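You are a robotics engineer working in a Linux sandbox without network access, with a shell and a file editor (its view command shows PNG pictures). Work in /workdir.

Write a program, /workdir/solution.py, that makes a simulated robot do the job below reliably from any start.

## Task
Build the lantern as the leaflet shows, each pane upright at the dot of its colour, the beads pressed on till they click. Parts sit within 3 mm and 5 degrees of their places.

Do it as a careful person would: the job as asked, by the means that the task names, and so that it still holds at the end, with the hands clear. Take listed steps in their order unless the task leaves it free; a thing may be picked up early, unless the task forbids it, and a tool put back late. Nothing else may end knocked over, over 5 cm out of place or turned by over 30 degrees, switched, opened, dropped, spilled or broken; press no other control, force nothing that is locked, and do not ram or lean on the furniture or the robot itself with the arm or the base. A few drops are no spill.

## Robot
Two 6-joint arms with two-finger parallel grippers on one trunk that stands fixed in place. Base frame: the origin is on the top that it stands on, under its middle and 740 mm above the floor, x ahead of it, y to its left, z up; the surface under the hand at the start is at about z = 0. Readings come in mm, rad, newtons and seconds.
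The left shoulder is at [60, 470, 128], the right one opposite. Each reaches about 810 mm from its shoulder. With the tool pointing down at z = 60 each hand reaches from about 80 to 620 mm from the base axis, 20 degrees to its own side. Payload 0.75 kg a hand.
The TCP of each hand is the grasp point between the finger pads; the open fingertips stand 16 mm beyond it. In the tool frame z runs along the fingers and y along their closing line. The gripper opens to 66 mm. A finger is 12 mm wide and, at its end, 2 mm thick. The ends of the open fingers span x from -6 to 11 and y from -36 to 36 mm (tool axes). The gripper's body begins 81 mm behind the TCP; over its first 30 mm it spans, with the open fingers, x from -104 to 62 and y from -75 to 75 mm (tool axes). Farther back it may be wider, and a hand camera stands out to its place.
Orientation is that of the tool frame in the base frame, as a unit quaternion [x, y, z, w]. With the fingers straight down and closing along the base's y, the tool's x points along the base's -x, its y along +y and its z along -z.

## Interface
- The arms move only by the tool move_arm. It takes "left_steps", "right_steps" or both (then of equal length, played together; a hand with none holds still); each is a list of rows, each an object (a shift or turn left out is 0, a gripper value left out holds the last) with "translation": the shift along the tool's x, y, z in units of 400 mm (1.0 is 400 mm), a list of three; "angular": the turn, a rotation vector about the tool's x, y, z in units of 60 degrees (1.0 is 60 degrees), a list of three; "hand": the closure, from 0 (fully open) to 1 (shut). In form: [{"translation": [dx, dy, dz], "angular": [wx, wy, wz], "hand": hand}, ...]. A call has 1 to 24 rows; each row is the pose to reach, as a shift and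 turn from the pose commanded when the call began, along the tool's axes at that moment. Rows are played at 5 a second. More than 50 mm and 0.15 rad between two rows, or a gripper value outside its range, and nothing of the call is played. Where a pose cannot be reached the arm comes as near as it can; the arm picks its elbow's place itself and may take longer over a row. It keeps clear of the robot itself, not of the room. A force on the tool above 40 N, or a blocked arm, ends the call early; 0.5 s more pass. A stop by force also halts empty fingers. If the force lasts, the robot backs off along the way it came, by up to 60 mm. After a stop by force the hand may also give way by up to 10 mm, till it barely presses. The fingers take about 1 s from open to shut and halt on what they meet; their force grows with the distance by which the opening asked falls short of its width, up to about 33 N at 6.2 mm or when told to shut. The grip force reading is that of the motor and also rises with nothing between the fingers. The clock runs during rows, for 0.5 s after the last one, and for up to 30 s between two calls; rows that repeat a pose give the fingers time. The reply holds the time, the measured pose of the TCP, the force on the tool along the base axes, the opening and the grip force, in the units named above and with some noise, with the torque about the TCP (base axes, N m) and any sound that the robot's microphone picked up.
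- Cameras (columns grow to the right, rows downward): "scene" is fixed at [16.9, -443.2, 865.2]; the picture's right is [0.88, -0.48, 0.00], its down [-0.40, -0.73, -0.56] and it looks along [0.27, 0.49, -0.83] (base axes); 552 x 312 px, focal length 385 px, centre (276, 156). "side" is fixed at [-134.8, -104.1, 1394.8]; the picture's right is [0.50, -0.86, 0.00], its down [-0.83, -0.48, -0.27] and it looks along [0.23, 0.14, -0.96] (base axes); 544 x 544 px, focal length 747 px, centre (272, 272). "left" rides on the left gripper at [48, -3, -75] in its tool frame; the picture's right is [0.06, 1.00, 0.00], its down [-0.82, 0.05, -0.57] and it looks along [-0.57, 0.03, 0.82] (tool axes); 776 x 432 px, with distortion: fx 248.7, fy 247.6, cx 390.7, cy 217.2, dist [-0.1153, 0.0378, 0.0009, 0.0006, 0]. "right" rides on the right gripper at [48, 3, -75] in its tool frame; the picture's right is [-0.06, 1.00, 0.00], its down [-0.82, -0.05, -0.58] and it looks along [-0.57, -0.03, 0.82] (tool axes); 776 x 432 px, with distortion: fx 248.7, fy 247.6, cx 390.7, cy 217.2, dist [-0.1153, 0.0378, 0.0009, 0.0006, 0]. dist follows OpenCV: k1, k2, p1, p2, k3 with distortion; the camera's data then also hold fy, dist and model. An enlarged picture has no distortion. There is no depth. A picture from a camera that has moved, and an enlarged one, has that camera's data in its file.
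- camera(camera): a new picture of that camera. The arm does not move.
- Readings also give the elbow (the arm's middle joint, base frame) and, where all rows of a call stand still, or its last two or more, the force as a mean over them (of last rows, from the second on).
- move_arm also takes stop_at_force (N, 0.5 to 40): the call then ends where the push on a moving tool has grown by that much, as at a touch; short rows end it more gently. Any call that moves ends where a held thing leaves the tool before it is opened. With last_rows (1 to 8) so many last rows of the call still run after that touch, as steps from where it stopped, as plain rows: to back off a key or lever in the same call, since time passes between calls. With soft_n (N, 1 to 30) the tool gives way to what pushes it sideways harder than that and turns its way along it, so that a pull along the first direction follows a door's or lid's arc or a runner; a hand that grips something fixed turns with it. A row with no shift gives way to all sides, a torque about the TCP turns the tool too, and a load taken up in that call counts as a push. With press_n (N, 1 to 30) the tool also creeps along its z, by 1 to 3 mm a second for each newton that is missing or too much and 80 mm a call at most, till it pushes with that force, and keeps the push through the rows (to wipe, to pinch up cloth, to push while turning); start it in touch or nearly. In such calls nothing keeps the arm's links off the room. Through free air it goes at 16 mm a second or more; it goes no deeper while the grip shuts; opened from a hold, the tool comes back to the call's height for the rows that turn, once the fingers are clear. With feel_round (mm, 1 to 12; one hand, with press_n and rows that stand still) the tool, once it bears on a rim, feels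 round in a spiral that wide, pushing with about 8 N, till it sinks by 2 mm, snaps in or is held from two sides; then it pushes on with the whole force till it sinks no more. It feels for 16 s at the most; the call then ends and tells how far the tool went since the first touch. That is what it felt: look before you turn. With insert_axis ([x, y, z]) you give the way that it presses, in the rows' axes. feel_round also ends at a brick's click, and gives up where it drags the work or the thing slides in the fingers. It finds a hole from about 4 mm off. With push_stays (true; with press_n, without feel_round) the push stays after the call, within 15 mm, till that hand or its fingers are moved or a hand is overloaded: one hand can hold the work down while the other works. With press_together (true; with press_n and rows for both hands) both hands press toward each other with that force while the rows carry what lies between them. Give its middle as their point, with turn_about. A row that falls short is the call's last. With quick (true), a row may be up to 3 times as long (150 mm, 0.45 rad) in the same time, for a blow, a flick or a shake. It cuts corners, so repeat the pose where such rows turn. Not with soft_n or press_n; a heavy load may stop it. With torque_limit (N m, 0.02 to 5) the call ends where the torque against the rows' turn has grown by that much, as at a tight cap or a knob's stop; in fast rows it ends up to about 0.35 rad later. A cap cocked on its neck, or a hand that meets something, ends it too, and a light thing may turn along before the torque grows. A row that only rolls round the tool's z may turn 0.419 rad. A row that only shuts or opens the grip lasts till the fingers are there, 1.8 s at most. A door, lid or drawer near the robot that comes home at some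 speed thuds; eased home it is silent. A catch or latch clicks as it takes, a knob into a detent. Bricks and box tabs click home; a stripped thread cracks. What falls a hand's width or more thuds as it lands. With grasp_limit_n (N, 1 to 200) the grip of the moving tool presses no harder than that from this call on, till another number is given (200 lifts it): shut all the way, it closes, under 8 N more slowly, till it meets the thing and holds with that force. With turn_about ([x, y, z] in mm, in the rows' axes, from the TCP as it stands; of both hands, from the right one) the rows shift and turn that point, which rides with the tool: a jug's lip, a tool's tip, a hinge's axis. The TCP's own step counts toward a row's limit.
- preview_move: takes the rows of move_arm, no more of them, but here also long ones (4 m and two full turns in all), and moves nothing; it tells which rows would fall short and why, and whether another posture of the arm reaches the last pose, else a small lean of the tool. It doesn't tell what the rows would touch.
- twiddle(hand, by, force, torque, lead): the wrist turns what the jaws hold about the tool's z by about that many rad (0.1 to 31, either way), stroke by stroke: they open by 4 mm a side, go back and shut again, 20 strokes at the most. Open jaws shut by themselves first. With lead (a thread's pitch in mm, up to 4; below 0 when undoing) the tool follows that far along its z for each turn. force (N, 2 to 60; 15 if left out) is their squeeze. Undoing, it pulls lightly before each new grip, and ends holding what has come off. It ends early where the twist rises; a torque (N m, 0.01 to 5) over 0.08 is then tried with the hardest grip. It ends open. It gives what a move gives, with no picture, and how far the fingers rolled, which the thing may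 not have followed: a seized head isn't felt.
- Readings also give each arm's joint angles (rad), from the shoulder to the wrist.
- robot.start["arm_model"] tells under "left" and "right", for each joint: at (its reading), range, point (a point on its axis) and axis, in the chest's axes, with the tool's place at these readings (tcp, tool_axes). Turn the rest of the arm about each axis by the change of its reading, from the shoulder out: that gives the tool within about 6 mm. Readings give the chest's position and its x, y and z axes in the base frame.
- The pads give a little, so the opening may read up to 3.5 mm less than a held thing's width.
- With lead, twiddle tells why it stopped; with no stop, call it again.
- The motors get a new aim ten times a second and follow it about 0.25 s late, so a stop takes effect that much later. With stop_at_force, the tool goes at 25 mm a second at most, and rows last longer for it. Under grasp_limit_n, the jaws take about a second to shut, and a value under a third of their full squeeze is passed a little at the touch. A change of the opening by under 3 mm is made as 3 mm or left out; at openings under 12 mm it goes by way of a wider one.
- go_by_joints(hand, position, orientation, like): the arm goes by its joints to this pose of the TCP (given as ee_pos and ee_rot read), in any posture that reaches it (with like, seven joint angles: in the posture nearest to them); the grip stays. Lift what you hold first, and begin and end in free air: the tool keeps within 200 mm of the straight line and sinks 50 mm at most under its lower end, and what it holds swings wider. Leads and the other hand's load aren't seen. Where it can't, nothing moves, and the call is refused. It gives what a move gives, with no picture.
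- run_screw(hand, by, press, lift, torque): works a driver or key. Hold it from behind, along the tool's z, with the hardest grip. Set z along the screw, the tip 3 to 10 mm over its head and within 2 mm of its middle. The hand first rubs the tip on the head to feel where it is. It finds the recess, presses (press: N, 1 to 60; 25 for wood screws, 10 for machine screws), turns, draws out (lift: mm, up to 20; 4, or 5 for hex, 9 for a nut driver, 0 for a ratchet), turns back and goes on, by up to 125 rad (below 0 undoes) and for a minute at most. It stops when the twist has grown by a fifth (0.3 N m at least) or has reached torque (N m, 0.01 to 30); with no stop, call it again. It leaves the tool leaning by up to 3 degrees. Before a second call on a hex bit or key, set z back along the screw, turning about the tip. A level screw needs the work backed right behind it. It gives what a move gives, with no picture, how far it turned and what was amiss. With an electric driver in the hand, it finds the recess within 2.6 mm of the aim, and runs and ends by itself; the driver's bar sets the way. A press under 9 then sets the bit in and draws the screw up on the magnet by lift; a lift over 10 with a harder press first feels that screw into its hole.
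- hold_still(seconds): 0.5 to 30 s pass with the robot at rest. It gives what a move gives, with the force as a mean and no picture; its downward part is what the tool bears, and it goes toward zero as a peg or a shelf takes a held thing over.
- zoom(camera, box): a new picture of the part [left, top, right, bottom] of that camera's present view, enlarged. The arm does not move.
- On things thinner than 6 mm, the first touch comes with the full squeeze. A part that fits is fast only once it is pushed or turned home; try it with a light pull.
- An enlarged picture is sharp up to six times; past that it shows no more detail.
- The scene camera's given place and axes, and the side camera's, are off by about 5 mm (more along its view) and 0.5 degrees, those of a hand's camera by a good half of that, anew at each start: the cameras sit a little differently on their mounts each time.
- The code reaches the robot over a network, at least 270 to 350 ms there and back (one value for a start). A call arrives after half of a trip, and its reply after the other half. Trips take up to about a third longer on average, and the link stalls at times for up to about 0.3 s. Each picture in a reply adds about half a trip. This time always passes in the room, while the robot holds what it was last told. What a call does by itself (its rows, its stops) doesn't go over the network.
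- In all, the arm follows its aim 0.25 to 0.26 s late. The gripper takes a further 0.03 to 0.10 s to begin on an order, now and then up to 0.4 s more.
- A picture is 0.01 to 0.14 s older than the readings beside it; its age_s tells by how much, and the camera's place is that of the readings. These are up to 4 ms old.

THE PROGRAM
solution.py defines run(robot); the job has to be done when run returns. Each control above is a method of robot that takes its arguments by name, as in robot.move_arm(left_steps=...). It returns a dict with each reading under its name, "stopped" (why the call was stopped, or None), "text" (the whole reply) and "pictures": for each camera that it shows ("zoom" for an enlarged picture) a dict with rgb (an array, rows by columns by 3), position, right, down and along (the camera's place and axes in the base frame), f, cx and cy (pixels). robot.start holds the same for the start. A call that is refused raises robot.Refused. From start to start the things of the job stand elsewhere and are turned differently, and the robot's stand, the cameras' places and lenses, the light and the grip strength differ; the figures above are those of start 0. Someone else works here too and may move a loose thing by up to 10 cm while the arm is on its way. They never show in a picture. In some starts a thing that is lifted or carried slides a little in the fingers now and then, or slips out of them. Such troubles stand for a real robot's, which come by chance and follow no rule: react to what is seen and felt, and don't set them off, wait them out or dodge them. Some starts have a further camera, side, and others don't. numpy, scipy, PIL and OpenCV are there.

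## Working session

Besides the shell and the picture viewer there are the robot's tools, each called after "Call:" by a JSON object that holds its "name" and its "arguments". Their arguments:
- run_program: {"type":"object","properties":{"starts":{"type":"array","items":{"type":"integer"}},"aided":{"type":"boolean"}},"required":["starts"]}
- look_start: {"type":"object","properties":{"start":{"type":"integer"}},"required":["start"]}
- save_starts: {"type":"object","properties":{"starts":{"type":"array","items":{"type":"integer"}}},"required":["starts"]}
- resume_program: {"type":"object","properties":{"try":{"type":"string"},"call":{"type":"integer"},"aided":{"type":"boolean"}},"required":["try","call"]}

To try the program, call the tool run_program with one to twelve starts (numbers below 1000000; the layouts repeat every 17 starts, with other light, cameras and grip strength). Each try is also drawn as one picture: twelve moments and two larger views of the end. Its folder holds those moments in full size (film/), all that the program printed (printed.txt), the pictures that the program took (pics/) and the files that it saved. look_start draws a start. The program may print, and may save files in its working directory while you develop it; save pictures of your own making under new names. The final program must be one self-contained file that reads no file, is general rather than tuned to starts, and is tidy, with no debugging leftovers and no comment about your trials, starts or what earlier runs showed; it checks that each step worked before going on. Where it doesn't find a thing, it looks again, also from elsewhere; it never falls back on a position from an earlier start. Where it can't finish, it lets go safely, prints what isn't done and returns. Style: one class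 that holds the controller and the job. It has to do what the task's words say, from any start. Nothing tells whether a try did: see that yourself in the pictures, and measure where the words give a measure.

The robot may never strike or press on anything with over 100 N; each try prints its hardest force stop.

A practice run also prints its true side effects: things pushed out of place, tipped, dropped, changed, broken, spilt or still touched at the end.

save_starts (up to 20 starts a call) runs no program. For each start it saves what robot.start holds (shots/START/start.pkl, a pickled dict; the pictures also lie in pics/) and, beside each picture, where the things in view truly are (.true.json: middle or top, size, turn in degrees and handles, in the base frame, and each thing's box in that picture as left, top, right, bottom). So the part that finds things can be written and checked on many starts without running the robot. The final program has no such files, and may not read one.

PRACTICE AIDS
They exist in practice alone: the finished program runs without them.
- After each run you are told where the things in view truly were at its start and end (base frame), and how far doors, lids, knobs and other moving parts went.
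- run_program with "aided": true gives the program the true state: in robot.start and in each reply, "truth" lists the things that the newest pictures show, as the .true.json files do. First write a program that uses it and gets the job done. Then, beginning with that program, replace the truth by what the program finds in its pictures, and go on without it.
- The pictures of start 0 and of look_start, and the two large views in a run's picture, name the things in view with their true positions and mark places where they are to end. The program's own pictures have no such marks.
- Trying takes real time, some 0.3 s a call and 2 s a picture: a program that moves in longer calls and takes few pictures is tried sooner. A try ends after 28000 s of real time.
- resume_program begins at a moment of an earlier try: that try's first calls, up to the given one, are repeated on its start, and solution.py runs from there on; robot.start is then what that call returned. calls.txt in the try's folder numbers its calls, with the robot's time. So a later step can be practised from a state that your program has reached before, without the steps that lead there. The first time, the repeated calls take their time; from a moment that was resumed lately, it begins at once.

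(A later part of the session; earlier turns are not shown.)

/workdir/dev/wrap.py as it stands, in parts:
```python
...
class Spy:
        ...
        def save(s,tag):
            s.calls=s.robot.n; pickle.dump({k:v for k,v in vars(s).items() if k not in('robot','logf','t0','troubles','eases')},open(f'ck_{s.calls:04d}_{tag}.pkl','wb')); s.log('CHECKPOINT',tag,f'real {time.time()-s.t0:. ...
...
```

View /workdir/runs/065_start188/film.png

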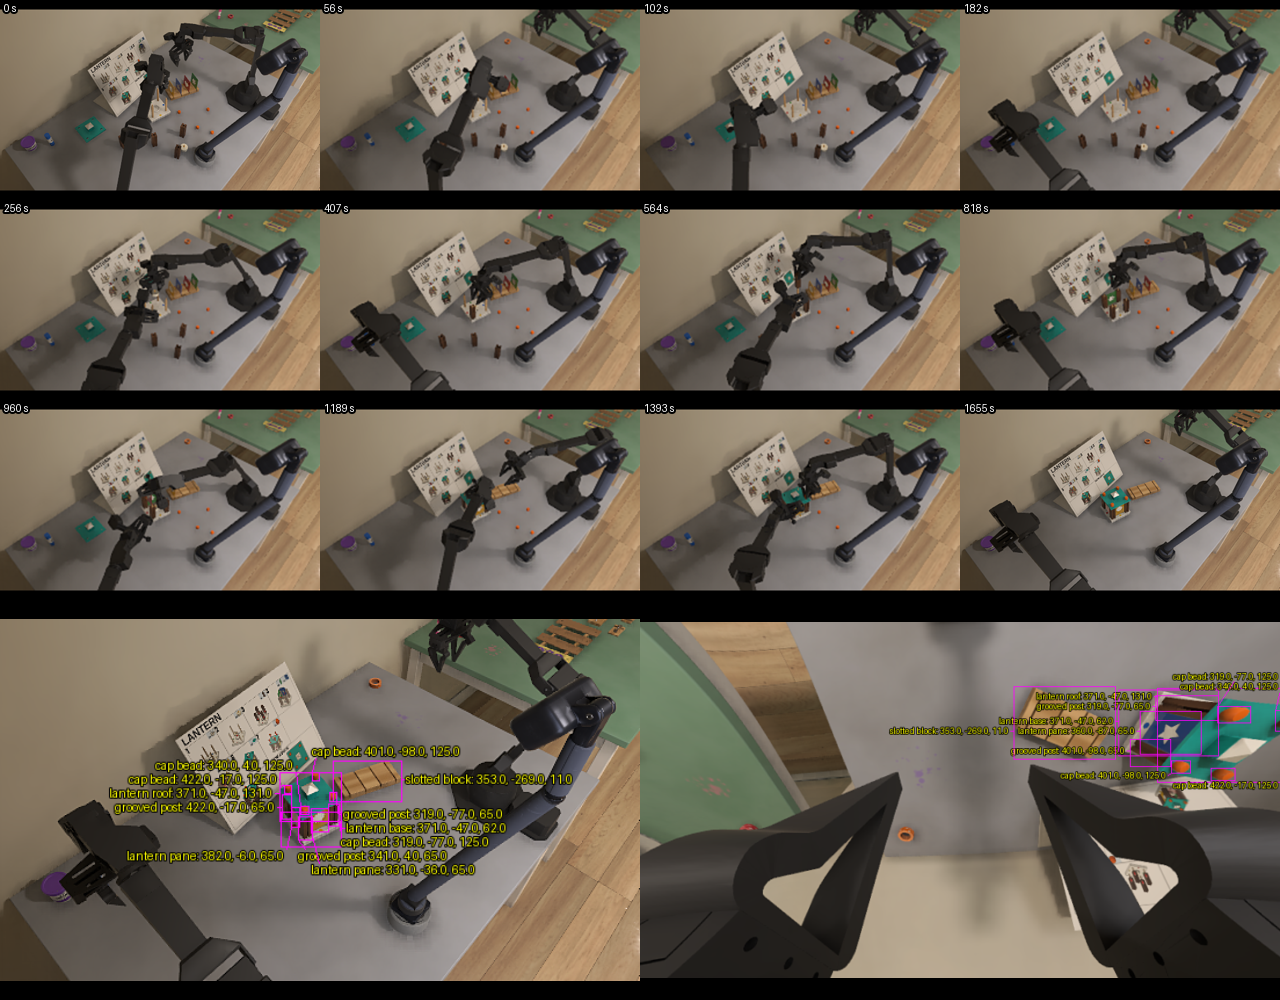

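```bash
cd /workdir && head -c 900 runs/065_start183/calls.txt; echo; grep -il "thud" runs/065_start*/calls.txt; for s in 181 182 183 184 185 186 187 188 189 190 191 192; do echo $s clicks $(grep -ic click runs/065_start$s/calls.txt) stops $(grep -ic "stopped\|left the tool\|slip" runs/065_start$s/calls.txt) pics $(ls runs/065_start$s/pics/*.png 2>/dev/null | wc -l); done; cmp solution.py runs/065_start192/solution.py && echo same_solution
python3 - <<'E'
from PIL import Image, ImageDraw
import glob
W,H=480,270
out=Image.new('RGB',(W*4,H*3))
for i,s in enumerate(range(181,193)):
    f=sorted(glob.glob(f'runs/065_start{s}/film/11_*.png'))[0]
    im=Image.open(f).convert('RGB').resize((W,H),Image.LANCZOS)
    ImageDraw.Draw(im).text((4,4),str(s),fill=(255,255,0))
    out.paste(im,((i%4)*W,(i//4)*H))
out.save('/tmp/ends065.png')
E
```

```text
1 2.4 s move_arm
2 4.9 s move_arm
3 6.0 s go_by_joints
4 9.7 s move_arm
5 10.8 s go_by_joints
6 13.1 s move_arm
7 13.5 s zoom
8 17.3 s move_arm
9 17.7 s zoom
10 21.3 s move_arm
11 21.7 s zoom
12 24.6 s move_arm
13 25.0 s zoom
14 28.3 s move_arm
15 32.0 s move_arm
16 32.4 s zoom
17 35.6 s move_arm
18 36.0 s zoom
19 38.9 s move_arm
20 39.2 s zoom
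21 42.9 s move_arm
22 48.9 s move_arm
23 49.2 s zoom
24 49.7 s zoom
25 54.2 s move_arm
26 56.6 s move_arm
27 57.0 s zoom
28 60.1 s move_arm
29 60.4 s zoom
30 66.3 s move_arm
31 70.8 s move_arm
32 71.1 s zoom
33 74.5 s move_arm
34 74.9 s zoom
35 75.5 s zoom
36 80.3 s move_arm
37 80.8 s zoom
38 86.6 s move_arm
39 92.2 s move_arm
40 94.3 s move_arm
41 94.7 s zoom
42 99.5 s move_arm
43 100.0 s zoom
44 105.8 s move_arm
45 110.8 s move_arm
46 111.1 s zoom
47 111.6 s zoom
48 117.6 s move_arm
49 122.8 s move_arm
50 123.2 s zoom
51 125.7 s move_arm
52 126.
181 clicks 0 stops 0 pics 173
182 clicks 0 stops 0 pics 187
183 clicks 0 stops 0 pics 210
184 clicks 0 stops 0 pics 177
185 clicks 0 stops 0 pics 185
186 clicks 0 stops 0 pics 189
187 clicks 0 stops 0 pics 199
188 clicks 0 stops 0 pics 178
189 clicks 0 stops 0 pics 181
190 clicks 0 stops 0 pics 178
191 clicks 0 stops 0 pics 196
192 clicks 0 stops 0 pics 171
same_solution
```

View /tmp/ends065.png

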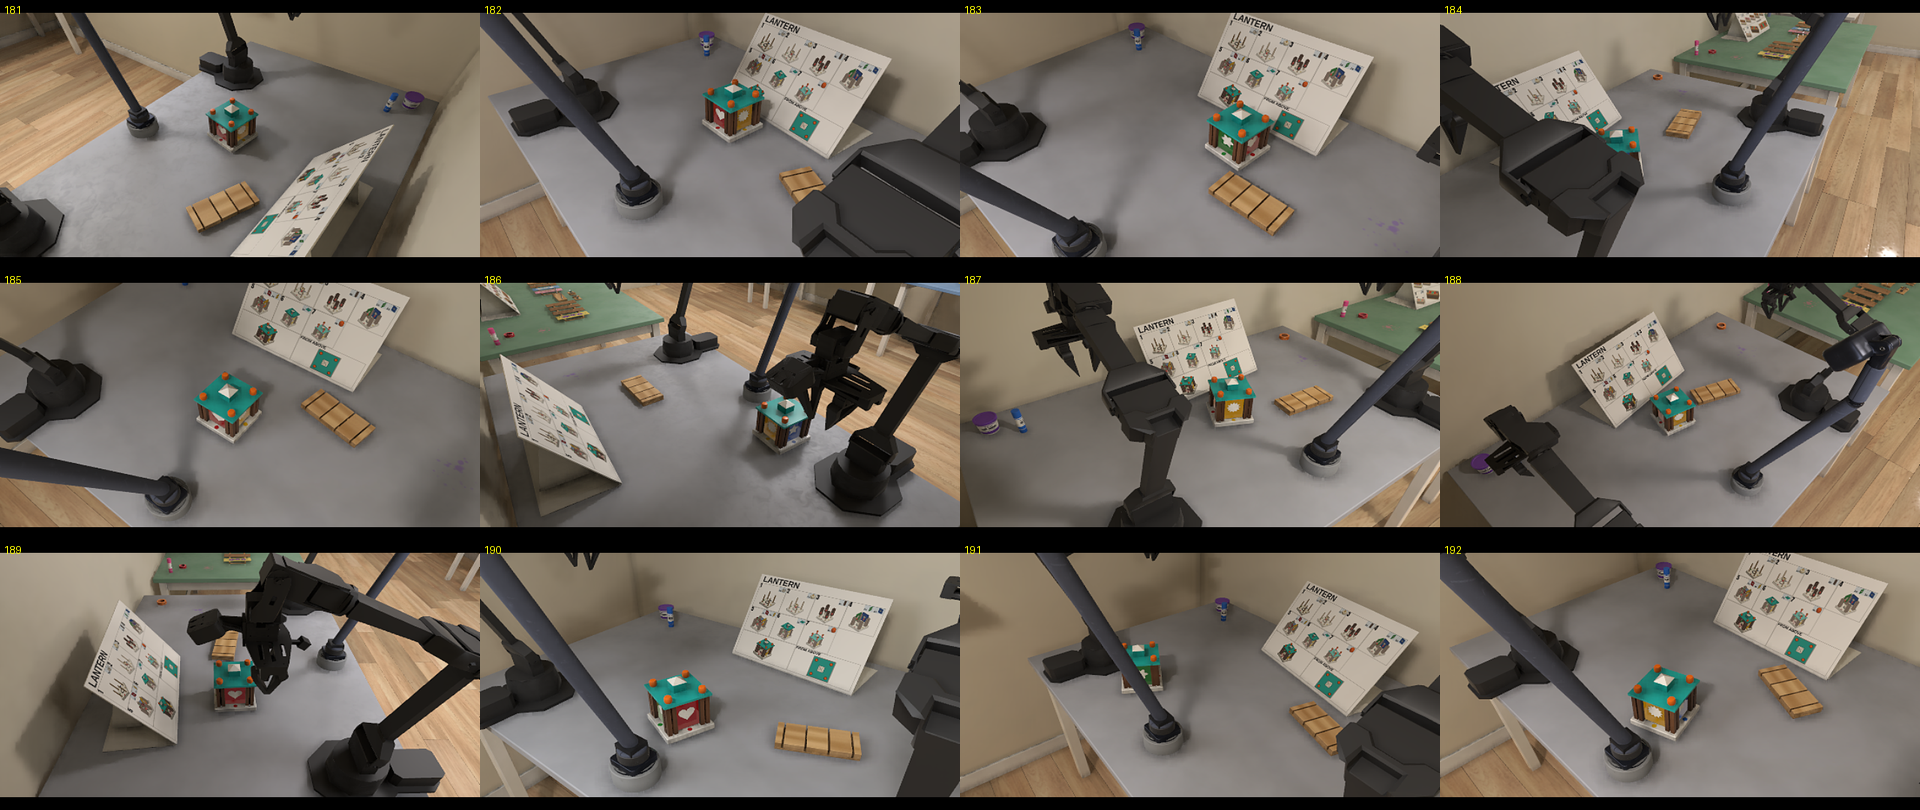

